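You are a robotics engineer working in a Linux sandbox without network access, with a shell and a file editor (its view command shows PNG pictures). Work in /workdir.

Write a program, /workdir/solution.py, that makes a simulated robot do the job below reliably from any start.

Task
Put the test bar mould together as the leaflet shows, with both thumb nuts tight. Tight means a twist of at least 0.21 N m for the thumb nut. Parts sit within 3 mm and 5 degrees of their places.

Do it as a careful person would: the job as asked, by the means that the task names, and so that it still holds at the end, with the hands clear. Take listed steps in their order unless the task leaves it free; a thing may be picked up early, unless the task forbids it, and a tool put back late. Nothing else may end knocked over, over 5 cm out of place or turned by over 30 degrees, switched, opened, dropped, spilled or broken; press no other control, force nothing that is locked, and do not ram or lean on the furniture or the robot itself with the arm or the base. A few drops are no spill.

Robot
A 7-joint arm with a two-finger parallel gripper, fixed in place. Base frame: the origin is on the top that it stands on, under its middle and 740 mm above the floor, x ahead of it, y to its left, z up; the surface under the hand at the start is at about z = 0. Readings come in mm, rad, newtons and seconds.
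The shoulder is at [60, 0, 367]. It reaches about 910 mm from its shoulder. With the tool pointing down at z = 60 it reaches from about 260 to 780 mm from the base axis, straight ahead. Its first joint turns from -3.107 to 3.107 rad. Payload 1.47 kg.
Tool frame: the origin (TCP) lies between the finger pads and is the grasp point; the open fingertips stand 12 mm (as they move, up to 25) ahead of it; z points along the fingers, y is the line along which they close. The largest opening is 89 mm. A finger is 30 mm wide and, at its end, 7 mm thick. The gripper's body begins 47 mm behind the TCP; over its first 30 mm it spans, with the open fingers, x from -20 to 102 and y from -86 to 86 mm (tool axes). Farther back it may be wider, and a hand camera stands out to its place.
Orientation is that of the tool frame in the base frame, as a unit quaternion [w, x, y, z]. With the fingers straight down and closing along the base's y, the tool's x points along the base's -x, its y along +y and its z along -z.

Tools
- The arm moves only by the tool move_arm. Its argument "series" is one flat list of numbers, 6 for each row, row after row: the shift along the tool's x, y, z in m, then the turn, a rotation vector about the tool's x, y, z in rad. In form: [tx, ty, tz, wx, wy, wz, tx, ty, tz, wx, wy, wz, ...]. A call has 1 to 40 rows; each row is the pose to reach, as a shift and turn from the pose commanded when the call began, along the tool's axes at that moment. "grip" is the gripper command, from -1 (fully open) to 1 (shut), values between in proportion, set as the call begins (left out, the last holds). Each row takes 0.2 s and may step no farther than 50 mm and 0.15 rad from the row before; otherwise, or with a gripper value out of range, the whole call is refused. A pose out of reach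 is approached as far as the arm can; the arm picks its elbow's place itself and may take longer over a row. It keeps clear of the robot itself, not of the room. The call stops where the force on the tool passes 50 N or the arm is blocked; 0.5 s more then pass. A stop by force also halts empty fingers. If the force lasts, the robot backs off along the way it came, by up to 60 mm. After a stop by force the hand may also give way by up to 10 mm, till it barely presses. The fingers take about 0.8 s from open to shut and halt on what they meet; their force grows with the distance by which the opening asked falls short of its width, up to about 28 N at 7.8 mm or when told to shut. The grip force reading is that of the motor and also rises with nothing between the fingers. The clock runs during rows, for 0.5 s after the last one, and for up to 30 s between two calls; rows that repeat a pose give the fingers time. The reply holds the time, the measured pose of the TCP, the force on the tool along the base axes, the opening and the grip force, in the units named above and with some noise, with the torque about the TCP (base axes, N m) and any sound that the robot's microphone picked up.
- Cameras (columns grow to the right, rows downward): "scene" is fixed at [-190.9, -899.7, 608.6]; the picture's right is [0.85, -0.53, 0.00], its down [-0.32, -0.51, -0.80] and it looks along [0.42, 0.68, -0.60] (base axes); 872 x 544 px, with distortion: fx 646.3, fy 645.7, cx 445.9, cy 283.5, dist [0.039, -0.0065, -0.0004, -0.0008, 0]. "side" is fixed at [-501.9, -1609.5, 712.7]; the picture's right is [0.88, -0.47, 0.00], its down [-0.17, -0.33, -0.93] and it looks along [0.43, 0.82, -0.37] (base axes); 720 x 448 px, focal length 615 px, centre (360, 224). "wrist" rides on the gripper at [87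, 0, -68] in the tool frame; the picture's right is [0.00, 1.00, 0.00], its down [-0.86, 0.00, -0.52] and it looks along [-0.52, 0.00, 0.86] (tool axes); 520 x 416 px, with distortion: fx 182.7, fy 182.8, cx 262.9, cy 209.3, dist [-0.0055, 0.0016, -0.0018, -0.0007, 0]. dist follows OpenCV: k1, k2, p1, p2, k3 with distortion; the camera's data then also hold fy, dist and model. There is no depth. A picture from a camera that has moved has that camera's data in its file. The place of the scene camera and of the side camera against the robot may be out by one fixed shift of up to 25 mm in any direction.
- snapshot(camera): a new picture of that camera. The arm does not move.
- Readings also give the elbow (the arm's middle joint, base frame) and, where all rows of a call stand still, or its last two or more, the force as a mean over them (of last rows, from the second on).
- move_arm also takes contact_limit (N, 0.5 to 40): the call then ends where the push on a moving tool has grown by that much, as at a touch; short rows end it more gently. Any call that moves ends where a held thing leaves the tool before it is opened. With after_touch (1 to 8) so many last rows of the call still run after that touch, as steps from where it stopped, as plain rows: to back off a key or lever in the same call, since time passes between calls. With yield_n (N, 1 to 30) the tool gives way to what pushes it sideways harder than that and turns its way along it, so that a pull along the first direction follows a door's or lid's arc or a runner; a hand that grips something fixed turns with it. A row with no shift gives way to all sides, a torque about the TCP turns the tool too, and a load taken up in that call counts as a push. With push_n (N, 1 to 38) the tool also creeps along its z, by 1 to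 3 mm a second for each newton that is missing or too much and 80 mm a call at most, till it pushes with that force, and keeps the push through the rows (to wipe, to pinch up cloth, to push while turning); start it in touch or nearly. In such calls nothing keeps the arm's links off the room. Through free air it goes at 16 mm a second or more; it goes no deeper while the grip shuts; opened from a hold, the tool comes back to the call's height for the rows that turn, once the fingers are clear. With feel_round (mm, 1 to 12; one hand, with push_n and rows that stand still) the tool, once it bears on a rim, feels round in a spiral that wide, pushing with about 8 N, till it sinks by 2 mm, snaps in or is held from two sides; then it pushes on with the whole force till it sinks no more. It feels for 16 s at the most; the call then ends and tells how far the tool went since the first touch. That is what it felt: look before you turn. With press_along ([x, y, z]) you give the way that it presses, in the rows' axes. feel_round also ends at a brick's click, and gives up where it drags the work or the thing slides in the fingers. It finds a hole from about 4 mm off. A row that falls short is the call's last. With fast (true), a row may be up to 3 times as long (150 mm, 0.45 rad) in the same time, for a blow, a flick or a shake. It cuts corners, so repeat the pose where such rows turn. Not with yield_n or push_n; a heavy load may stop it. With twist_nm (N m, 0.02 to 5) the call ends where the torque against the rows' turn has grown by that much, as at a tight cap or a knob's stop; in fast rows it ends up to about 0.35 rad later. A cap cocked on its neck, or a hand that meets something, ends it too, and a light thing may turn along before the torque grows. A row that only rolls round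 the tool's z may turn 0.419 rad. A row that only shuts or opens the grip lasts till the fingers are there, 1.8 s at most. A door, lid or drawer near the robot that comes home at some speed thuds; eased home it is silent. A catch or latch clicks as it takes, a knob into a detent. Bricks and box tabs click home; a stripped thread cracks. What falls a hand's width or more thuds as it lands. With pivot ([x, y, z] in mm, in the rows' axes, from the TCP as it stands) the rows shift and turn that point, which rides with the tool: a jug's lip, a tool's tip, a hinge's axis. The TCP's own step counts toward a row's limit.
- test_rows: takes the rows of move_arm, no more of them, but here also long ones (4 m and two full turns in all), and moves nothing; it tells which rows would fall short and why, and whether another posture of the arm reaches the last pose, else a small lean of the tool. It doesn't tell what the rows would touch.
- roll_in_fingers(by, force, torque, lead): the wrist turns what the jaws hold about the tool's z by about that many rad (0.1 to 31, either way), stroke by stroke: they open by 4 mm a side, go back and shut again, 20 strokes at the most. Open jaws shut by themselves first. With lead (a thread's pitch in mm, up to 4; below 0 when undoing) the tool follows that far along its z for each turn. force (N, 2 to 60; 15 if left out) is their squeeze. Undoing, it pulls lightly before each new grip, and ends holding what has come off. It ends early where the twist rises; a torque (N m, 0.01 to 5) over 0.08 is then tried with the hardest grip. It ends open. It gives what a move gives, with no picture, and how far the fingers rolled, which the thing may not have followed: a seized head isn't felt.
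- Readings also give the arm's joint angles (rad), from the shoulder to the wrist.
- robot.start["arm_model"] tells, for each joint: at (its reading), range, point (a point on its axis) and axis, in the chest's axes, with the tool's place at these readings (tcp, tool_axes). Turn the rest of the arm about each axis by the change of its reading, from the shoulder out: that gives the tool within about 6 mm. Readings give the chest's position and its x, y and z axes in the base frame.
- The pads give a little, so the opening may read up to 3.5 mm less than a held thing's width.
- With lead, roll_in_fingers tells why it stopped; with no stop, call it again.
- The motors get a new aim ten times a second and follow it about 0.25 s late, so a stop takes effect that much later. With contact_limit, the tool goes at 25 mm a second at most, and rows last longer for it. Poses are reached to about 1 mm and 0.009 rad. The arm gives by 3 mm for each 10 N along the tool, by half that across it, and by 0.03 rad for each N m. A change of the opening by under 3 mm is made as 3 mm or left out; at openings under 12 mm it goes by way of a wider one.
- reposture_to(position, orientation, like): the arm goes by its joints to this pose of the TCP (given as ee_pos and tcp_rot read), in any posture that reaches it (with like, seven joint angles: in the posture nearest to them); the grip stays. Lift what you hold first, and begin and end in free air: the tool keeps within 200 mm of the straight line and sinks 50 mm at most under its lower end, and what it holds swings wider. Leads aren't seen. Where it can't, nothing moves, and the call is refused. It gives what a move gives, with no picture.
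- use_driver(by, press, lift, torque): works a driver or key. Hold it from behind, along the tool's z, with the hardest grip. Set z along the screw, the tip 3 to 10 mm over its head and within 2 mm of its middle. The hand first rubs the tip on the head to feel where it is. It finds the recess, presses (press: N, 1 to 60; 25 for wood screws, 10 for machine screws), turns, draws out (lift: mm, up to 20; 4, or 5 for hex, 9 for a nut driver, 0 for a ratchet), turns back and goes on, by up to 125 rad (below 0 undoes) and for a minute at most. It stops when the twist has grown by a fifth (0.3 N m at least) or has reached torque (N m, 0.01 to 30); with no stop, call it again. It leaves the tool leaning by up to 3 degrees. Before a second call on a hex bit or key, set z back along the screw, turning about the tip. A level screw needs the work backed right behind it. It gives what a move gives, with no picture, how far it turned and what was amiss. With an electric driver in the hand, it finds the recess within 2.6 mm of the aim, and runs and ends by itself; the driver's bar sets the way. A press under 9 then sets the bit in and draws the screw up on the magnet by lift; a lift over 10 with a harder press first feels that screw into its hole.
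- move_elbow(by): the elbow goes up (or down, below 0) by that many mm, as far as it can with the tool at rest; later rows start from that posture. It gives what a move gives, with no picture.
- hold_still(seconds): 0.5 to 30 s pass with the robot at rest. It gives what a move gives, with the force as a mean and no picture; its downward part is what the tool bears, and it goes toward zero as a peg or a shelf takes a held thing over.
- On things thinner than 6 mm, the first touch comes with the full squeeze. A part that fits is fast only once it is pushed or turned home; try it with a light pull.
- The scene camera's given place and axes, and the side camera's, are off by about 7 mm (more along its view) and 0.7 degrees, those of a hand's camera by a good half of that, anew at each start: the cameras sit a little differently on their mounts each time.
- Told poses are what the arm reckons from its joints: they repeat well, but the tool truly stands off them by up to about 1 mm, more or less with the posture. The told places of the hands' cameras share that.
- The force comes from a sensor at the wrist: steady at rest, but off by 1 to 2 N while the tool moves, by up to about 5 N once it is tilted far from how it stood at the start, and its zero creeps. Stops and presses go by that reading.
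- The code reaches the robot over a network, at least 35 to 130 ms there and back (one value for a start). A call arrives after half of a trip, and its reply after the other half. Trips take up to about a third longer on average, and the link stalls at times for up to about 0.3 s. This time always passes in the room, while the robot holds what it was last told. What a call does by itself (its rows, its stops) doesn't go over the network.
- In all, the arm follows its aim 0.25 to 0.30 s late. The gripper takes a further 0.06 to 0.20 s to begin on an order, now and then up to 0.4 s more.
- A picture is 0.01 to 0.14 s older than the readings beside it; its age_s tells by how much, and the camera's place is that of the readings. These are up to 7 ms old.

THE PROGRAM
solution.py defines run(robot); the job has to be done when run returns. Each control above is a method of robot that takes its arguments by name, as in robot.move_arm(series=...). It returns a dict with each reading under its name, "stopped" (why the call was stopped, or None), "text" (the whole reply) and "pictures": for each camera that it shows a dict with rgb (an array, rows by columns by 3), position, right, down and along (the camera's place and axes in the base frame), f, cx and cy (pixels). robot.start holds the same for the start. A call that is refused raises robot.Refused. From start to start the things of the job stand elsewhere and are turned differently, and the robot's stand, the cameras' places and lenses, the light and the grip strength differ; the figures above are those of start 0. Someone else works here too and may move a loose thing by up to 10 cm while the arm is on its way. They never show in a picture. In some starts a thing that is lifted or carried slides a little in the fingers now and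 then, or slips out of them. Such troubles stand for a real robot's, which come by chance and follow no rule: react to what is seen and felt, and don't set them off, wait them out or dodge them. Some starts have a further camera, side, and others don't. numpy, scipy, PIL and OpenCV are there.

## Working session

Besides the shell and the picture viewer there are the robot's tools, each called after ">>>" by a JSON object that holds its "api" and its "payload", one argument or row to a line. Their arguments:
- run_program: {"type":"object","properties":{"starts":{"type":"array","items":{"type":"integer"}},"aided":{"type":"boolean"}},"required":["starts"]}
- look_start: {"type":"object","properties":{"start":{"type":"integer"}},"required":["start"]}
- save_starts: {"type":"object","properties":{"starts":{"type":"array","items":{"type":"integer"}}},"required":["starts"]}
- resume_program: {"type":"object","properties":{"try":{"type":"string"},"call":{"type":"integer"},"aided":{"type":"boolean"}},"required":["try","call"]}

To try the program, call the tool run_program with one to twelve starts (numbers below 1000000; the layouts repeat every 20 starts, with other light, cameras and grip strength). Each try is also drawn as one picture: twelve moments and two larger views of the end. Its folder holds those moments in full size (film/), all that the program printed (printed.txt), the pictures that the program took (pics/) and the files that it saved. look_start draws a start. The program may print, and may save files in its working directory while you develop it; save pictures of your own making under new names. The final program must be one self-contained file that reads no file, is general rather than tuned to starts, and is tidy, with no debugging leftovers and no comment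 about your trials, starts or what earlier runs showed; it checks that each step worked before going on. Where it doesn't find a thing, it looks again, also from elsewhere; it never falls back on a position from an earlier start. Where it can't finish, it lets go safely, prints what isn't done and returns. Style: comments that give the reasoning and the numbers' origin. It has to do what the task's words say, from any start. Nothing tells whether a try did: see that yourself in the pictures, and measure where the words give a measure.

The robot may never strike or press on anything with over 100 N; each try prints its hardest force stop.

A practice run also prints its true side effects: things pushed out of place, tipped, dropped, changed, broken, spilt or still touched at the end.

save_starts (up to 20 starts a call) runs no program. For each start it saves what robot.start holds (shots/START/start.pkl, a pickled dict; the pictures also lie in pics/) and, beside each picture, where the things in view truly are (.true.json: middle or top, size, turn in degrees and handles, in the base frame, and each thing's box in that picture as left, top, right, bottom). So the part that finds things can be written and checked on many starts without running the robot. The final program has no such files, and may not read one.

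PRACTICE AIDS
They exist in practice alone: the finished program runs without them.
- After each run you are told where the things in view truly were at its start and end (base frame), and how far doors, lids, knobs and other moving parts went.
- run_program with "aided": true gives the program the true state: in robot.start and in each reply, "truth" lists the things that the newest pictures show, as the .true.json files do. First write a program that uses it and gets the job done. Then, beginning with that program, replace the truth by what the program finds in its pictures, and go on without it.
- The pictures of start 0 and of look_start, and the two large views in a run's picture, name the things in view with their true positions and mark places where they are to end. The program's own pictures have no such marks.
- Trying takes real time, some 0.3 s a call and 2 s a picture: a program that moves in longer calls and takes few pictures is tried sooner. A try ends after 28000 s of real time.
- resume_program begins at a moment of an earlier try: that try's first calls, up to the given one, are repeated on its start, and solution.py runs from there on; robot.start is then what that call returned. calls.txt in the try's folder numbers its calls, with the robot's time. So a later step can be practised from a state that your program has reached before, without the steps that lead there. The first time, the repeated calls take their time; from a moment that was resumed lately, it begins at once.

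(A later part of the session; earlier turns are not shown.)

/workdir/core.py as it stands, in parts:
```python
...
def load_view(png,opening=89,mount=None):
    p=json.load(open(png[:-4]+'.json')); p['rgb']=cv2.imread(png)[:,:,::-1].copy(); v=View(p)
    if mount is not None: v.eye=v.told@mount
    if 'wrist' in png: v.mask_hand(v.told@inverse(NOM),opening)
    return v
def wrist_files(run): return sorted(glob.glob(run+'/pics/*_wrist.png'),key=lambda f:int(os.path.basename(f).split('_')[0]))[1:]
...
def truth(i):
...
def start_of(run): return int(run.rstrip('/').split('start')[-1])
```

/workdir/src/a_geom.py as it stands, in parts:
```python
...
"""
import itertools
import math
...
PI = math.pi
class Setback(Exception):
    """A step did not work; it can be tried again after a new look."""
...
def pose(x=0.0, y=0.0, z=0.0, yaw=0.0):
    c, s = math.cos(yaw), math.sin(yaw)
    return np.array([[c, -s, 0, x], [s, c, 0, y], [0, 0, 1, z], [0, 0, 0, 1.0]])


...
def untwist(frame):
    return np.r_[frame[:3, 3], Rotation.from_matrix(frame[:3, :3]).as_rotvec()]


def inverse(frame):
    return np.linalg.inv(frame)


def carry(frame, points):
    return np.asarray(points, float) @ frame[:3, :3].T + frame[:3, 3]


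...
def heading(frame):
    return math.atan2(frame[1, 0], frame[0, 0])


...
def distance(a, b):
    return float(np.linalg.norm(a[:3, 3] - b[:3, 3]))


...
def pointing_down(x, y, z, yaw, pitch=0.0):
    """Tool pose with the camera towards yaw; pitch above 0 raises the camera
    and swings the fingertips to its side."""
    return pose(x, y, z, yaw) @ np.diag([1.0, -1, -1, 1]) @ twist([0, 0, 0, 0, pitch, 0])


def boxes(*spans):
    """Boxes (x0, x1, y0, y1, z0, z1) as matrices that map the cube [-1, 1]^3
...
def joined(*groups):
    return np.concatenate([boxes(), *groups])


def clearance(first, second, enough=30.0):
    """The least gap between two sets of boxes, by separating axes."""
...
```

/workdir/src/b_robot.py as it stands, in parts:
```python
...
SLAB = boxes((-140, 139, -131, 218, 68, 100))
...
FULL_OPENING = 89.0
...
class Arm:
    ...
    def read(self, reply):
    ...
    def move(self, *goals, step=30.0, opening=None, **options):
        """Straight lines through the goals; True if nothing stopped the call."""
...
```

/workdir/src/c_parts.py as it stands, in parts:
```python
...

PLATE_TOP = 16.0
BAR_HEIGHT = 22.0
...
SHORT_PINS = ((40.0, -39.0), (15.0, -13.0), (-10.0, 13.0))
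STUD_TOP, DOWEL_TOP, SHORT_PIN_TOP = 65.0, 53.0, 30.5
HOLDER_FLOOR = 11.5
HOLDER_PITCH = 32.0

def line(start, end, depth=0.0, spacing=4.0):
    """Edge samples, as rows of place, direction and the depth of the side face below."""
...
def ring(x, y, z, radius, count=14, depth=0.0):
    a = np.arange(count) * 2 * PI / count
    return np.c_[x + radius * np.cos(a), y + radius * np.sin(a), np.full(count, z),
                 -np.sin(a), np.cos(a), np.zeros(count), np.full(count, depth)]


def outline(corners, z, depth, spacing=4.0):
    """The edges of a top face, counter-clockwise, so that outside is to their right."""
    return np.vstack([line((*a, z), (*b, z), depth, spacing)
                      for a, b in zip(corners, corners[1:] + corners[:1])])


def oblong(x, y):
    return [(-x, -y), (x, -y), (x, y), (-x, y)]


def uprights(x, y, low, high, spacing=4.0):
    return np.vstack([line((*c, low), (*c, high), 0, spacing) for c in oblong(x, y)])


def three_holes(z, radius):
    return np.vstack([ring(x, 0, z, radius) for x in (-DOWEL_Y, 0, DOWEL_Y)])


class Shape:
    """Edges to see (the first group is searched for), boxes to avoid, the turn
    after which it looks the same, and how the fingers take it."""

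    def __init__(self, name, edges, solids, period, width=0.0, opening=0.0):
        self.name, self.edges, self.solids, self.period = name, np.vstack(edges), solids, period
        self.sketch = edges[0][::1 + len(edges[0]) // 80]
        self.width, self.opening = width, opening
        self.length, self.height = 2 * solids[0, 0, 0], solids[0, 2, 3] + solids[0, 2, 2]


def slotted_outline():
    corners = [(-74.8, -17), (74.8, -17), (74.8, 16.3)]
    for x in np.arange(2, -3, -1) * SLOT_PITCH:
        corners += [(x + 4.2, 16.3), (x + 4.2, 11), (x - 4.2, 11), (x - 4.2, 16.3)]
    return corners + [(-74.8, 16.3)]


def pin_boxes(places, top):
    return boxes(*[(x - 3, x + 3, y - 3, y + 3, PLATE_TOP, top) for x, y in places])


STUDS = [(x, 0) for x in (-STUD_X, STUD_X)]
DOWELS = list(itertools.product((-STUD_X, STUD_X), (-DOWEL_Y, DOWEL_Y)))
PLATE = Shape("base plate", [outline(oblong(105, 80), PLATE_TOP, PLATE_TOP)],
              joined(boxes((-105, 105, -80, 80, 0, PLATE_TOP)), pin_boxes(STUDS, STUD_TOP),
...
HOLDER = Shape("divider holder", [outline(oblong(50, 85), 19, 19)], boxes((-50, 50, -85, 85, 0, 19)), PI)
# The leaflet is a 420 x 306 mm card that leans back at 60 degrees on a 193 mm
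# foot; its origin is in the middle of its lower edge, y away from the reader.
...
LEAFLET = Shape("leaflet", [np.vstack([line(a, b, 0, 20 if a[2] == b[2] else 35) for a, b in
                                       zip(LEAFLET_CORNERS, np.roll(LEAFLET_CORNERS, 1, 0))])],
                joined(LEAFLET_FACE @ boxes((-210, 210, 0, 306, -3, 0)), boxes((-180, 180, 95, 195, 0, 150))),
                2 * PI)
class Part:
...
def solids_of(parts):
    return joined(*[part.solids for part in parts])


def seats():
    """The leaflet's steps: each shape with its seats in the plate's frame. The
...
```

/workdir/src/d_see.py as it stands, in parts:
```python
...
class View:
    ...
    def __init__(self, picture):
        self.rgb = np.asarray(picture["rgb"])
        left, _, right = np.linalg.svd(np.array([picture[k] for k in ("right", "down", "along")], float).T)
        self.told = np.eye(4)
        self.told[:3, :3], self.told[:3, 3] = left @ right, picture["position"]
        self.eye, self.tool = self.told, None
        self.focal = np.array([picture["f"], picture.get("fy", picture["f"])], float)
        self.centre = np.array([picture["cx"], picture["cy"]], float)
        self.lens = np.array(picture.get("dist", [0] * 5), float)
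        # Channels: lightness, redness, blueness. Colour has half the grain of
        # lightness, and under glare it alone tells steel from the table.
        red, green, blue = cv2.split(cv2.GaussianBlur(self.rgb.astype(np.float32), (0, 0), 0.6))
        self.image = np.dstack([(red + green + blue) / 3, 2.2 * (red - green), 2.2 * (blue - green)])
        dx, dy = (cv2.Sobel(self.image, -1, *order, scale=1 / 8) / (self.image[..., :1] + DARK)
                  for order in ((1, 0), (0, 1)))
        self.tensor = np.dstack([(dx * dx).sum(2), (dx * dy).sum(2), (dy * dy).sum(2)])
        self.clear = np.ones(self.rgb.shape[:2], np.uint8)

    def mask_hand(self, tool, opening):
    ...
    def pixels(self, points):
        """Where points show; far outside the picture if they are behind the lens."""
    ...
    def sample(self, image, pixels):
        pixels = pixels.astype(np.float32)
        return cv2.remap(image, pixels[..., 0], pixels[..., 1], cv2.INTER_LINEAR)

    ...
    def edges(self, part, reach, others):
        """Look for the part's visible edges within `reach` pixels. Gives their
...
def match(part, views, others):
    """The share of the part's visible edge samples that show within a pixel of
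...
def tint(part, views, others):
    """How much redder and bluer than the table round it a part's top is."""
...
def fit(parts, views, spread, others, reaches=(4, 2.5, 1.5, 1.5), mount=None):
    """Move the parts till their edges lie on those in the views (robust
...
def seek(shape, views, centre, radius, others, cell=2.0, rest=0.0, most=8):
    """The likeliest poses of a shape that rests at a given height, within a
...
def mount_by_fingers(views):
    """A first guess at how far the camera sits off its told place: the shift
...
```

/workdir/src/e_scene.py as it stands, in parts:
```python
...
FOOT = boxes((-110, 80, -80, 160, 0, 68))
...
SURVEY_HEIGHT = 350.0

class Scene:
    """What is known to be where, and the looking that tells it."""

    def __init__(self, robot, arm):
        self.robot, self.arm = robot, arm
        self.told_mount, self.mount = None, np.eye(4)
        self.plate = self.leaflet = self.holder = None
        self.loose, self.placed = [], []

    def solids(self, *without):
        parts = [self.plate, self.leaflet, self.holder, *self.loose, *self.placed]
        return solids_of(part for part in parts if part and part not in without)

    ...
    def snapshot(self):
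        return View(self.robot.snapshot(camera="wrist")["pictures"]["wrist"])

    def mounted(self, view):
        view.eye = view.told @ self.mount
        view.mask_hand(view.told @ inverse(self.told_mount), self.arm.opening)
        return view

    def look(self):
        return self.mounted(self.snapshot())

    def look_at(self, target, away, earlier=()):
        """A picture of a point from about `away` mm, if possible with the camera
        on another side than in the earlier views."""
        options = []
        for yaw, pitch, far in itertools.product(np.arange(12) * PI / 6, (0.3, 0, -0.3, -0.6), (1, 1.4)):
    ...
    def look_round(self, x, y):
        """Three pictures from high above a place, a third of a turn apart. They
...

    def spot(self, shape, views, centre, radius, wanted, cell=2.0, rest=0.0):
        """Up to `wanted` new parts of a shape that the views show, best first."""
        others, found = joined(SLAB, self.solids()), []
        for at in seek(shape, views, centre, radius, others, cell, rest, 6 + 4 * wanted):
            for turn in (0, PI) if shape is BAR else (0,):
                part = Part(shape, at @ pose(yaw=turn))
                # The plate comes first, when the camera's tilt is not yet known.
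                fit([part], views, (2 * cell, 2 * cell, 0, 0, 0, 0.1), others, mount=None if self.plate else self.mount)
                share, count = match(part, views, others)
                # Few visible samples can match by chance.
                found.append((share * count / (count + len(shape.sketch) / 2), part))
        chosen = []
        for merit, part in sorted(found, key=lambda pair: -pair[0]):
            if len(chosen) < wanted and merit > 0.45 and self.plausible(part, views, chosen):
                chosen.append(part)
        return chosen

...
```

```bash
cd /workdir; python3 - <<'E'
s=open('src/c_parts.py').read()
i=s.index('class Shape:'); j=s.index('def slotted_outline')
s=s[:i]+'''class Shape:
    """A kind of thing. edges: what to see (the first group is searched for).
    solids: boxes to avoid. period: the turn after which it is the same again.
    colour: ranges for tint(). width, opening: the fingers on it and round it.
    depths, offsets: where they may take it, below its top and off its middle."""

    def __init__(self, name, edges, solids, period, colour=None, width=0.0, opening=0.0, depths=(), offsets=()):
        self.name, self.edges, self.solids, self.period = name, np.vstack(edges), solids, period
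        self.sketch = edges[0][::1 + len(edges[0]) // 80]
        self.colour, self.width, self.opening, self.depths = colour, width, opening, depths
        self.offsets = [0] + [sign * offset for offset in offsets for sign in (1, -1)]
        self.length, self.height = 2 * solids[0, 0, 0], solids[0, 2, 3] + solids[0, 2, 2]


'''+s[j:]
i=s.index('PLATE = Shape'); j=s.index('# The leaflet is a')
s=s[:i]+'''# Against the beige table, steel and the cream dividers are a little blue.
GREY, CREAM = ((-0.14, 0.03), (0.04, 0.25)), ((-0.14, 0.05), (0.0, 0.2))
BLUE, RED, BRASS = ((-2, -0.2), (0.3, 2)), ((0.45, 3), (-0.4, 0.3)), ((-0.08, 0.3), (-1.2, -0.2))
PLATE = Shape("base plate", [outline(oblong(105, 80), PLATE_TOP, PLATE_TOP)],
              joined(boxes((-105, 105, -80, 80, 0, PLATE_TOP)), pin_boxes(STUDS, STUD_TOP),
                     pin_boxes(DOWELS, DOWEL_TOP), pin_boxes(SHORT_PINS, SHORT_PIN_TOP)), PI, GREY)
BAR = Shape("end bar", [outline(slotted_outline(), BAR_HEIGHT, BAR_HEIGHT), three_holes(BAR_HEIGHT, 3.5)],
            boxes((-74.8, 74.8, -17, 16.3, 0, BAR_HEIGHT)), 2 * PI, GREY, 34, 46, (18, 12), (8, 16, 26))
STRAP = Shape("clamp strap", [outline(oblong(74.8, 17), 10, 10), three_holes(10, 3.7)],
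              boxes((-74.8, 74.8, -17, 17, 0, 10)), PI, BLUE, 34, 46, (8.3,), (8, 16, 26))
DIVIDER = Shape("divider", [outline(oblong(65, 2.9), 22, 22), uprights(65, 2.9, 5, 22, 6),
                            line((-65, -2, 0), (-65, 2, 0)), line((65, -2, 0), (65, 2, 0))],
                boxes((-65, 65, -2.9, 2.9, 0, 22)), PI, CREAM, 6, 15, (12, 7), (7, 21, 32, 45))
BLOCK = Shape("stop block", [outline(oblong(9, 9), 38, 38, 3), outline(oblong(9, 9), 0, 0, 3), uprights(9, 9, 0, 38)],
              boxes((-9, 9, -9, 9, 0, 38)), PI / 2, RED, 18, 30, (13.5, 9, 28), (4, 7))
NUT = Shape("thumb nut", [ring(0, 0, 18, 13.5, 28, 12), ring(0, 0, 18, 3.2)],
            boxes((-12, 12, -12, 12, 0, 18)), PI / 6, BRASS, 27, 40, (12, 16))
HOLDER = Shape("divider holder", [outline(oblong(50, 85), 19, 19)], boxes((-50, 50, -85, 85, 0, 19)), PI)
'''+s[j:]
s=s.replace("PLATE_TOP = 16.0","PLATE_TOP = 16.5").replace("HOLDER_FLOOR = 11.5\nHOLDER_PITCH = 32.0","HOLDER_FLOOR = 11.5")
open('src/c_parts.py','w').write(s)

s=open('src/e_scene.py').read()
s=s.replace('''        view.mask_hand(view.told @ inverse(self.told_mount), self.arm.opening)
''','''        view.mask_hand(view.told @ inverse(self.told_mount), self.arm.opening)
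''')
s=s.replace('''    def look(self):
        return self.mounted(self.snapshot())
''','''    def look(self):
        view = self.mounted(self.snapshot())
        # Pictures and readings place the tool up to 1 mm apart.
        view.to_arm = self.arm.tool @ inverse(view.tool)
        print('LOOK %.1f' % self.arm.opening)  #dev
        return view
''')
i=s.index('    def spot(self')
s=s[:i]+'''    def spot(self, shape, views, centre, radius, wanted=1, cell=2.0, rest=0.0):
        """Up to `wanted` new parts of a shape that the views show, best first."""
        others, found = joined(SLAB, self.solids(self.holder)), []
        for at in seek(shape, views, centre, radius, others, cell, rest, 12 + 4 * wanted):
            for turn in (0, PI) if shape is BAR else (0,):
                part = Part(shape, at @ pose(yaw=turn))
                if not self.plausible(part, views, others):
                    continue
                # The plate comes first, when the camera's tilt is not yet known.
                fit([part], views, (2 * cell, 2 * cell, 0, 0, 0, 0.1), others, mount=None if self.plate else self.mount)
                share, count = match(part, views, others)
                # Few visible samples can match by chance.
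                found.append((share * count / (count + len(shape.sketch) / 2), part))
        chosen = []
        for merit, part in sorted(found, key=lambda pair: -pair[0]):
            if len(chosen) < wanted and merit > 0.5 and clearance(part.solids, solids_of(chosen)) > 0:
                chosen.append(part)
        return chosen

    def plausible(self, part, views, others):
        """Not inside something else, and right in colour; a leaflet faces the plate."""
        if clearance(part.solids, joined(FOOT, others)) < -3:
            return False
        if part.shape is LEAFLET:
            return carry(inverse(part.at), self.plate.at[:3, 3])[1] < 0
        return all(low < value < high for value, (low, high) in zip(tint(part, views, others), part.shape.colour))

    def find_plate(self):
        """Look round from above the hand's start, then from in front of the arm."""
        start = self.arm.aim[:2, 3]
        self.arm.move(pointing_down(*start, SURVEY_HEIGHT, heading(self.arm.aim)), opening=FULL_OPENING)
        for place in (start, (380, 0), (300, -250), (300, 250)):
            views = self.look_round(*place)
            for self.plate in self.spot(PLATE, views, place, 520, cell=3):
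                self.mount = fit([self.plate], views, ON_TABLE, SLAB, mount=self.mount)
                return views
        raise Setback("the base plate was not found")

    def find_leaflet(self, views):
        for target in ([0, 0, 0], [0, 200, 0], [0, -200, 0]):
            views += self.look_twice(target, 400)
            for self.leaflet in self.spot(LEAFLET, views, self.plate.at[:2, 3], 360, cell=4):
                return
        raise Setback("the leaflet, which the hand has to keep clear of, was not found")

    def look_twice(self, target, away):
        """Two pictures of a point in the plate's frame, as far as they can be had."""
        pair = []
        for _ in range(2):
            with contextlib.suppress(Setback):
                pair.append(self.look_at(carry(self.plate.at, target), away, pair))
        return pair

    def orient_plate(self, views):
        """The outline leaves a half turn open; the short pins, which stand out
        from the smooth top, settle it."""
        pins = np.array([[(x, y, PLATE_TOP + z) for z in (3, 8, 13)] for x, y in SHORT_PINS])
        turns = [self.plate.at, self.plate.at @ pose(yaw=PI)]
        evidence = [sum(np.log(0.01 + np.sqrt(cv2.GaussianBlur(view.sample(view.tensor, view.pixels(carry(at, pins))),
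                                                               (1, 1), 0)[..., ::2].sum(2)).mean(1)).sum()
                        for view in views) for at in turns]
        print('pins', np.round(evidence, 1))  #dev
        self.plate.at = turns[int(np.argmax(evidence))]

    def missing(self, shape):
        return COUNTS[shape] - sum(part.shape is shape for part in self.loose + self.placed)

    def collect(self, views, centre, radius):
        """Add the missing parts that the views show."""
        for shape in COUNTS:
            if views and self.missing(shape):
                self.loose += self.spot(shape, views, centre, radius, self.missing(shape),
                                        rest=HOLDER_FLOOR if shape is DIVIDER else 0)
        dividers = [part.at for part in self.loose if part.shape is DIVIDER]
        if len(dividers) == COUNTS[DIVIDER]:
            self.holder = Part(HOLDER, pose(*np.mean(dividers, 0)[:2, 3], 0, heading(dividers[0])))

    def survey(self):
        """Find the plate and the leaflet from high up, then the parts from lower
        down, and calibrate the camera on all of them."""
        views = self.find_plate()
        self.find_leaflet(views)
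        left, middle, right = (self.look_twice([x, 0, 0], away) for x, away in ((-320, 280), (0, 210), (320, 280)))
        near = left + middle + right
        self.mount = fit([self.plate], views + near, ON_TABLE, SLAB, mount=self.mount)
        self.orient_plate(middle + views[-2:])
        self.collect(near, self.plate.at[:2, 3], 620)
        self.mount = fit([self.plate] + self.loose, views + near, ON_TABLE, joined(SLAB, self.leaflet.solids),
                         (2.5, 1.5, 1.5), self.mount)
        print('mount', untwist(self.mount).round(4).tolist(), 'plate', show(self.plate.at))  #dev
        print('missing', [self.missing(shape) for shape in COUNTS])  #dev
'''
s=s.replace('''

class Scene:''','''COUNTS = {shape: len(places) for shape, places in seats()}
# How far a part's pose may be off in its own axes before a fit, for fit().
ON_TABLE = (3, 3, 0, 0, 0, 0.03)


class Scene:''')
s=s.replace('''np.sqrt(cv2.GaussianBlur(view.sample(view.tensor, view.pixels(carry(at, pins))),
                                                               (1, 1), 0)[..., ::2].sum(2)).mean(1)).sum()
                        for view in views) for at in turns]''','''np.sqrt(view.sample(busy, view.pixels(carry(at, pins)))).mean(1)).sum()
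                        for view, busy in zip(views, contrasts)) for at in turns]''')
s=s.replace('''        evidence = [sum''','''        contrasts = [cv2.GaussianBlur(view.tensor[..., ::2].sum(2), (0, 0), 1) for view in views]
        evidence = [sum''')
open('src/e_scene.py','w').write(s)
s=open('src/a_geom.py').read()
s=s.replace("import itertools","import contextlib\nimport itertools")
s+='''

def show(a): return '(%.1f,%.1f,%.1f|%.1f)' % (*a[:3, 3], math.degrees(heading(a)))  #dev
def six(a): return '[%.2f %.2f %.2f|%.3f %.3f %.3f]' % tuple(untwist(a))  #dev
'''
open('src/a_geom.py','w').write(s)
s=open('src/d_see.py').read()
s=s.replace("self.eye, self.tool = self.told, None","self.eye, self.tool, self.to_arm = self.told, None, None")
open('src/d_see.py','w').write(s)
E
cat > t9.py <<'E'
from core import *
import sys,time,collections
for run in sys.argv[1:]:
    sc=Scene(None,None); F=wrist_files(run); t=time.time()
    m0=mount_by_fingers([load_view(f) for f in F[:3]]); V=[load_view(f,89,m0) for f in F[:11]]
    sc.mount=m0; sc.plate=sc.spot(PLATE,V[:3],V[0].tool[:2,3],520,1,3)[0]; sc.mount=fit([sc.plate],V[:3],ON_TABLE,SLAB,mount=m0)
    for v in V[3:]: v.eye=v.told@sc.mount
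    sc.leaflet=sc.spot(LEAFLET,V[:5],sc.plate.at[:2,3],360,1,4)[0]
    sc.mount=fit([sc.plate],V,ON_TABLE,SLAB,mount=sc.mount); sc.orient_plate(V[3:5]+V[7:9])
    sc.collect(V[5:],sc.plate.at[:2,3],620)
    tp,tl,P=truth(start_of(run)); bad=[]
    for p in sc.loose:
        q=min((q for q in P if q.shape is p.shape),key=lambda q:distance(p.at,q.at)); da=(heading(p.at)-heading(q.at)+p.shape.period/2)%p.shape.period-p.shape.period/2
        if distance(p.at,q.at)>4 or (abs(da)>.1 and p.shape is not NUT): bad.append((p.shape.name,show(p.at),show(q.at)))
    print(run[-7:],round(time.time()-t),show(inverse(tp.at)@sc.plate.at),[sc.missing(s) for s in COUNTS],bad)
E
python3 t9.py runs/008* | paste - -
```

```text
pins [-35.8 -23.5]	_start0 27 (-0.3,1.1,-0.0|0.3) [0, 0, 0, 0, 0] [('divider', '(658.7,-834.1,11.5|89.2)', '(388.0,-450.0,11.5|-82.0)')]
pins [-32.5 -21.4]	_start1 29 (1.6,-1.4,-0.0|-0.1) [0, 0, 0, 0, 0] []
pins [-32.2 -19.9]	start10 30 (-0.9,0.0,0.0|0.0) [0, 0, 0, 0, 0] [('stop block', '(204.4,-578.5,-0.0|81.0)', '(203.0,-579.0,0.0|-92.0)')]
pins [-22.1 -34.3]	start11 31 (0.6,0.2,-0.0|0.0) [0, 0, 0, 0, 0] [('divider', '(924.1,282.3,11.5|118.5)', '(411.0,13.0,11.5|120.0)')]
pins [-33.  -20.4]	_start2 28 (0.8,-1.3,-0.0|0.1) [0, 0, 0, 0, 0] []
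pins [-34.1 -22.5]	_start3 29 (-0.5,0.5,0.0|-0.2) [0, 0, 0, 0, 0] []
pins [-35.6 -21.1]	_start4 25 (-0.5,0.7,0.0|-0.1) [0, 0, 0, 0, 0] [('divider', '(656.8,169.3,11.5|90.4)', '(401.0,-370.0,11.5|-85.0)')]
pins [-22.6 -35.3]	_start5 25 (-0.0,3.2,0.0|0.3) [0, 2, 0, 0, 0] [('divider', '(934.2,-619.8,11.5|0.8)', '(357.0,-386.0,11.5|-164.0)'), ('divider', '(206.3,-663.0,11.5|-0.1)', '(357.0,-386.0,11.5|-164.0)'), ('stop block', '(184.7,-159.7,0.0|12.5)', '(185.0,-157.0,0.0|-176.0)')]
pins [-31.9 -20.7]	_start6 29 (-0.1,1.4,-0.0|0.1) [0, 0, 0, 0, 0] []
pins [-31.6 -16.9]	_start7 26 (-1.1,-0.1,-0.0|0.0) [0, 0, 0, 0, 0] []
pins [-35.4 -22.2]	_start8 25 (0.3,0.9,0.0|0.2) [0, 0, 0, 0, 0] [('divider', '(971.1,-596.9,11.5|45.4)', '(633.0,-129.0,11.5|-65.0)')]
pins [-32.5 -19.4]	_start9 25 (1.7,-1.2,0.0|-0.0) [0, 0, 2, 0, 1] [('stop block', '(178.9,-470.7,0.0|10.9)', '(181.0,-476.0,0.0|-77.0)'), ('thumb nut', '(297.4,-602.1,0.0|-0.1)', '(298.0,-608.0,0.0|-89.0)')]
```

```bash
cd /workdir && ls && cat build.sh && cat src/a_geom.py src/b_robot.py
```

```text
__pycache__
ba0.npy
ba0.py
ba1.py
ba2.py
base1.py
build.sh
cam.py
core.py
dev_survey.py
kin.py
lib0.py
mont.py
pics
runs
shots
solution.py
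src
start0
t1.pkl
t1.py
t2.py
t3.py
t4.py
t5.py
t6.py
t7.py
t8.py
t9.py
tab.py
v
#!/bin/bash
# usage: build.sh [extra dev files]
cat src/[a-y]_*.py "$@" > solution.py; python3 -m py_compile solution.py && wc -l solution.py
"""Put the test bar mould together in the leaflet's order: end bars, dividers,
stop blocks, clamp straps, thumb nuts.

Every part is found in the hand camera's pictures by fitting its known edges.
Before a part goes in, it and the mould are measured in one picture, so the
errors of arm and camera cancel; it is then lowered under a force limit.
Lengths are in mm, angles in rad, poses are 4 x 4 matrices in the base frame.
"""
import contextlib
import itertools
import math

import cv2
import numpy as np
from scipy.spatial.transform import Rotation

PI = math.pi


class Setback(Exception):
    """A step did not work; it can be tried again after a new look."""


# ------------------------------------------------------------------ geometry

def pose(x=0.0, y=0.0, z=0.0, yaw=0.0):
    c, s = math.cos(yaw), math.sin(yaw)
    return np.array([[c, -s, 0, x], [s, c, 0, y], [0, 0, 1, z], [0, 0, 0, 1.0]])


def twist(six):
    """The pose of a shift (first three) and a rotation vector (last three)."""
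    out = np.eye(4)
    out[:3, :3] = Rotation.from_rotvec(six[3:]).as_matrix()
    out[:3, 3] = six[:3]
    return out


def untwist(frame):
    return np.r_[frame[:3, 3], Rotation.from_matrix(frame[:3, :3]).as_rotvec()]


def inverse(frame):
    return np.linalg.inv(frame)


def carry(frame, points):
    return np.asarray(points, float) @ frame[:3, :3].T + frame[:3, 3]


def shifted(frame, x=0.0, y=0.0, z=0.0):
    return pose(x, y, z) @ frame


def heading(frame):
    return math.atan2(frame[1, 0], frame[0, 0])


def levelled(frame):
    return pose(*frame[:3, 3], heading(frame))


def distance(a, b):
    return float(np.linalg.norm(a[:3, 3] - b[:3, 3]))


def angle_between(a, b):
    return float(np.linalg.norm(untwist(inverse(a) @ b)[3:]))


def blend(a, b, share):
    return a @ twist(untwist(inverse(a) @ b) * share)


def pointing_down(x, y, z, yaw, pitch=0.0):
    """Tool pose with the camera towards yaw; pitch above 0 raises the camera
    and swings the fingertips to its side."""
    return pose(x, y, z, yaw) @ np.diag([1.0, -1, -1, 1]) @ twist([0, 0, 0, 0, pitch, 0])


def boxes(*spans):
    """Boxes (x0, x1, y0, y1, z0, z1) as matrices that map the cube [-1, 1]^3
    onto them, so that `frame @ boxes` moves them."""
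    spans = np.array(spans, float).reshape(-1, 3, 2)
    out = np.tile(np.eye(4), (len(spans), 1, 1))
    out[:, range(3), range(3)] = np.abs(spans[..., 1] - spans[..., 0]) / 2
    out[:, :3, 3] = spans.mean(2)
    return out


def joined(*groups):
    return np.concatenate([boxes(), *groups])


def clearance(first, second, enough=30.0):
    """The least gap between two sets of boxes, by separating axes."""
    offset = first[:, None, :3, 3] - second[None, :, :3, 3]
    size_a, size_b = (np.linalg.norm(g[:, :3, :3], axis=(1, 2)) for g in (first, second))
    i, j = np.nonzero(np.linalg.norm(offset, axis=2) < size_a[:, None] + size_b + enough)
    if not len(i):
        return enough
    a, b = first[i, :3, :3].transpose(0, 2, 1), second[j, :3, :3].transpose(0, 2, 1)
    axes = np.concatenate([a, b, np.cross(a[:, :, None], b[:, None]).reshape(-1, 9, 3) + 1e-9], 1)
    axes /= np.linalg.norm(axes, axis=2, keepdims=True)
    reach = np.abs(axes @ np.concatenate([a, b], 1).transpose(0, 2, 1)).sum(2)
    gaps = np.abs(axes @ offset[i, j][..., None])[..., 0] - reach
    return min(enough, float(gaps.max(1).min()))


def hidden(eye, points, solids, spare=1.5):
    """Which points lie behind a box; the last `spare` mm of a sight line are
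    left out, so that a box does not hide its own visible edges."""
    if not len(solids) or not len(points):
        return np.zeros(len(points), bool)
    to_cube = np.linalg.inv(solids)
    sight = points - eye
    start = (to_cube[:, :3, :3] @ eye + to_cube[:, :3, 3])[..., None]
    way = to_cube[:, :3, :3] @ sight.T + 1e-12
    low, high = (-0.995 - start) / way, (0.995 - start) / way
    enter, leave = np.minimum(low, high).max(1), np.maximum(low, high).min(1)
    return ((enter < leave) & (leave > 0) & (enter < 1 - spare / np.linalg.norm(sight, axis=1))).any(0)


def lowest(solids):
    return float((solids[:, 2, 3] - np.abs(solids[:, 2, :3]).sum(1)).min())



def show(a): return '(%.1f,%.1f,%.1f|%.1f)' % (*a[:3, 3], math.degrees(heading(a)))  #dev
def six(a): return '[%.2f %.2f %.2f|%.3f %.3f %.3f]' % tuple(untwist(a))  #dev

# ----------------------------------------------------------------- the robot

SHOULDER = np.array([60.0, 0.0, 367.0])
# Link lengths as robot.start["arm_model"] gives them: shoulder to elbow, elbow
# to wrist, wrist to TCP, each in the frame of the joint before it.
UPPER_ARM = np.array([52.5, 0.0, 293.0])
FOREARM = np.array([-77.5, 0.0, 342.5])
WRIST_TO_TCP = np.array([-76.0, 0.0, 247.0])
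# The stand's slab overhangs the table, and a post rises from its back corner.
SLAB = boxes((-140, 139, -131, 218, 68, 100))
POST_AT = np.array([-105.0, 185.0])
FULL_OPENING = 89.0


def tip_ahead(opening):
    """How far the fingertips stand ahead of the TCP: they swing on 55 mm links,
    from 12 mm when fully open to 25 mm."""
    return math.sqrt(55 ** 2 - (opening / 2 - 9) ** 2) - 30.0


def hand_boxes(opening):
    """The gripper's outline in the tool frame, as test_rows reckons with it."""
    half, tip = opening / 2, tip_ahead(opening)
    spans = [(-24, 24, -52, 52, -72, -47), (-38, 38, -53, 53, -160, -72),    # body
             (-56, -38, -18, 18, -128, -72), (-48, 48, -48, 48, -295, -160),  # back box, wrist
             (68, 109, -16, 16, -105, -60), (38, 90, -8, 8, -130, -85)]       # camera, stalk
    for side in (-1, 1):
        spans += [(-15, 15, side * half, side * (half + 8), tip - 7, tip),
                  (-15, 15, side * half, side * (half + 13), -10, tip - 7),
                  (-15, 15, side * half, side * (half + 21), -20, -10),
                  (-17, 17, side * half * 0.8, side * (40 + 0.27 * opening), -30, -20),
                  (-17, 17, side * half * 0.6, side * (55 + 0.38 * opening), -100, -30)]
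    return boxes(*spans)


def stand_boxes(tool):
    """The slab, and the arm's round column as a box that faces the tool."""
    towards = math.atan2(tool[1, 3], tool[0, 3] - SHOULDER[0])
    return joined(SLAB, pose(*SHOULDER[:2], 0, towards) @ boxes((-60, 66, -52, 52, 100, 440)))


def about(axis, angles):
    """Rotation matrices about y (axis 1) or z (axis 2) for an array of angles."""
    angles = np.asarray(angles, float)
    i, j = (axis + 1) % 3, (axis + 2) % 3
    out = np.zeros(angles.shape + (3, 3))
    out[..., axis, axis] = 1
    out[..., i, i] = out[..., j, j] = np.cos(angles)
    out[..., j, i] = np.sin(angles)
    out[..., i, j] = -np.sin(angles)
    return out


def forward(q):
    """Tool poses and elbow places for rows of joint angles."""
    upper = about(2, q[:, 0]) @ about(1, q[:, 1]) @ about(2, q[:, 2])
    fore = upper @ about(1, q[:, 3])
    wrist = fore @ about(2, q[:, 4]) @ about(1, q[:, 5])
    elbow = SHOULDER + upper @ UPPER_ARM
    tool = np.tile(np.eye(4), (len(q), 1, 1))
    tool[:, :3, :3] = wrist @ about(2, q[:, 6] + PI)
    tool[:, :3, 3] = elbow + fore @ FOREARM + wrist @ WRIST_TO_TCP
    return tool, elbow


def postures(tool, limits):
    """All postures that reach a tool pose, and a cost for each. The last joint
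    is the free one: given its angle, the other six follow in closed form."""
    q7 = np.arange(limits[6, 0], limits[6, 1], 0.02)
    wrist = tool[:3, :3] @ about(2, -q7 - PI)
    span = tool[:3, 3] - wrist @ WRIST_TO_TCP - SHOULDER
    upper_len, fore_len = np.linalg.norm(UPPER_ARM), np.linalg.norm(FOREARM)
    bend = ((span ** 2).sum(1) - upper_len ** 2 - fore_len ** 2) / (2 * upper_len * fore_len)
    q4 = np.arccos(np.clip(bend, -1, 1)) + math.acos(UPPER_ARM @ FOREARM / (upper_len * fore_len))
    in_fore = about(1, -q4) @ UPPER_ARM + FOREARM
    in_wrist = np.einsum('nij,ni->nj', wrist, span)
    sine = -in_wrist[:, 1] / in_fore[:, 0]
    real = (np.abs(bend) < 1) & (np.abs(sine) < 1)
    found = []
    for q5 in (np.arcsin(np.clip(sine, -1, 1)), PI - np.arcsin(np.clip(sine, -1, 1))):
        q6 = (np.arctan2(in_fore[:, 0] * np.cos(q5), in_fore[:, 2])
              - np.arctan2(in_wrist[:, 0], in_wrist[:, 2]))
        upper = wrist @ about(1, -q6) @ about(2, -q5) @ about(1, -q4)
        for sign in (1, -1):
            found.append(np.c_[np.arctan2(sign * upper[:, 1, 2], sign * upper[:, 0, 2]),
                               sign * np.arccos(np.clip(upper[:, 2, 2], -1, 1)),
                               np.arctan2(sign * upper[:, 2, 1], -sign * upper[:, 2, 0]),
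                               q4, q5, q6, q7][real])
    q = (np.concatenate(found) + PI) % (2 * PI) - PI
    room = np.minimum(q - limits[:, 0], limits[:, 1] - q)
    q, room = q[room.min(1) > 0.045], room[room.min(1) > 0.045]
    elbow = forward(q)[1]
    # Wanted: room in every joint, and the elbow high, clear of the post and not
    # swung back (a wall may be near). An untwisted upper arm keeps the bulge of
    # the shoulder away from the wrist.
    cost = ((np.maximum(0, 1 - room / [0.3, 0.3, 0.3, 0.15, 0.3, 0.3, 0.35]) ** 2).sum(1) * 3
            + 0.5 * q[:, 2] ** 2 + 0.08 * q[:, 4] ** 2
            + (np.maximum(0, 430 - elbow[:, 2]) / 70) ** 2
            + (np.maximum(0, 190 - np.linalg.norm(elbow[:, :2] - POST_AT, axis=1)) / 40) ** 2
            + 3 * np.maximum(0, -q[:, 1] - 0.5) ** 2 + 4 * np.maximum(0, 0.45 - q[:, 3]))
    return q, cost


class Arm:
    """Moves in the base frame. `aim` is the pose last commanded, `tool` the one read."""

    def __init__(self, robot):
        self.robot = robot
        self.limits = np.array(robot.start["arm_model"]["range"], float)
        self.read(robot.start)
        self.aim = self.tool

    def read(self, reply):
        self.tool = np.eye(4)
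        self.tool[:3, :3] = Rotation.from_quat(np.roll(reply["tcp_rot"], -1)).as_matrix()
        self.tool[:3, 3] = reply["ee_pos"]
        self.joints = np.array(reply["joint angles"], float)
        self.force = np.array(reply["force"], float)
        self.torque = np.array(reply["torque"], float)
        self.opening = reply["finger_gap"]
        self.stopped = reply["stopped"]
        self.text = reply["text"]

    def series(self, rows):
        units = [1e-3, 1e-3, 1e-3, 1, 1, 1]
        return [float(v) for row in rows for v in untwist(inverse(self.aim) @ row) * units]

    def move(self, *goals, step=30.0, opening=None, **options):
        """Straight lines through the goals; True if nothing stopped the call."""
        rows, last = [], self.aim
        for goal in goals:
            count = max(1, math.ceil(max(distance(last, goal) / step, angle_between(last, goal) / 0.13)))
            rows += [blend(last, goal, k / count) for k in range(1, count + 1)]
            last = goal
        if opening is not None:
            options["grip"] = float(np.clip(1 - 2 * opening / FULL_OPENING, -1, 1))
        while rows:
            # A call's rows are turns from its start, so 20 keep well under half a turn.
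            now, rows = rows[:20], rows[20:]
            self.read(self.robot.move_arm(series=self.series(now), **options))
            if self.stopped:
                self.aim = self.aim_after_stop(now[-1])
                return False
            self.aim = now[-1]
        return True

    def aim_after_stop(self, goal):
        way = goal[:3, 3] - self.aim[:3, 3]
        if "row's line" not in self.stopped or not way.any():
            return self.tool
        return blend(self.aim, goal, way @ (self.tool[:3, 3] - self.aim[:3, 3]) / (way @ way))

    def grip(self, opening):
        self.move(self.aim, opening=opening)

    def strain(self, tool):
        """The cost of the best posture for a pose; infinite if out of reach."""
        return postures(tool, self.limits)[1].min(initial=math.inf)

    def allows(self, tool):
        """The robot's own word on whether some posture holds this pose clear of itself."""
        text = self.robot.test_rows(series=self.series([tool]))["text"]
        return "every row is in reach" in text or "another posture" in text

    def leg(self, start, goal, carried, obstacles):
        """A posture for `goal` whose joint sweep from `start` keeps `carried`
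        (boxes in the tool frame) off the obstacles, or None."""
        q, cost = postures(goal, self.limits)
        cost = cost + 0.06 * ((q - start) ** 2 * [1, 1, 1, 1, 1, 1, 0.3]).sum(1)
        for _ in range(4):
            if not np.isfinite(cost).any():
                break
            best = q[cost.argmin()]
            count = int(np.abs(best - start).max() / 0.08) + 3
            tools = forward(np.linspace(start, best, count))[0]
            gaps = [clearance(t @ carried, joined(obstacles, stand_boxes(t))) for t in tools]
            lean = np.arccos(np.clip(-tools[:, 2, 2], -1, 1))
            if min(gaps) > min(8, gaps[0] - 1, gaps[-1] - 1) and lean.max() < max(lean[0], lean[-1]) + 0.45:
                return best
            cost[np.abs(q - best).max(1) < 0.7] = math.inf
        return None

    def routes(self, goal):
        """Way points to try, the shortest route first, then higher and wider ones."""
        ends = [self.aim, goal]
        radius = [math.hypot(*(t[:2, 3] - SHOULDER[:2])) for t in ends]
        bearing = [math.atan2(t[1, 3], t[0, 3] - SHOULDER[0]) for t in ends]
        yield [goal]
        for lift, least in ((25, 0), (60, 0), (60, 290), (130, 290), (230, 330)):
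            way = []
            for share in (0, 0.5, 1):
                point = blend(*ends, share)
                r, b = max(least, np.interp(share, [0, 1], radius)), np.interp(share, [0, 1], bearing)
                point[:3, 3] = SHOULDER[0] + r * math.cos(b), r * math.sin(b), point[2, 3] + lift
                way.append(point)
            yield from ([way[1], goal], [way[0], way[2], goal], [*way, goal])

    def travel(self, goal, load, obstacles):
        """Go through free air by the joints, which also resets the posture."""
        carried = joined(hand_boxes(self.opening), load)
        refusals = 0
        for way in self.routes(goal):
            legs, q = [], self.joints
            for point in way:
                q = self.leg(q, point, carried, obstacles)
                if q is None:
                    break
                legs.append((point, q))
            else:
                try:
                    for point, q in legs:
                        self.reposture(point, q)
                    return
                except self.robot.Refused:
                    refusals += 1
                    if refusals == 3:
                        break
        raise Setback("no clear way to %s" % goal[:3, 3].round())

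    def reposture(self, goal, like):
        turn = np.roll(Rotation.from_matrix(goal[:3, :3]).as_quat(), 1)
        self.read(self.robot.reposture_to(position=goal[:3, 3].tolist(), orientation=turn.tolist(),
                                          like=like.tolist()))
        self.aim = self.tool if self.stopped else goal
        if self.stopped:
            raise Setback("stopped on the way: %s" % self.stopped)
```

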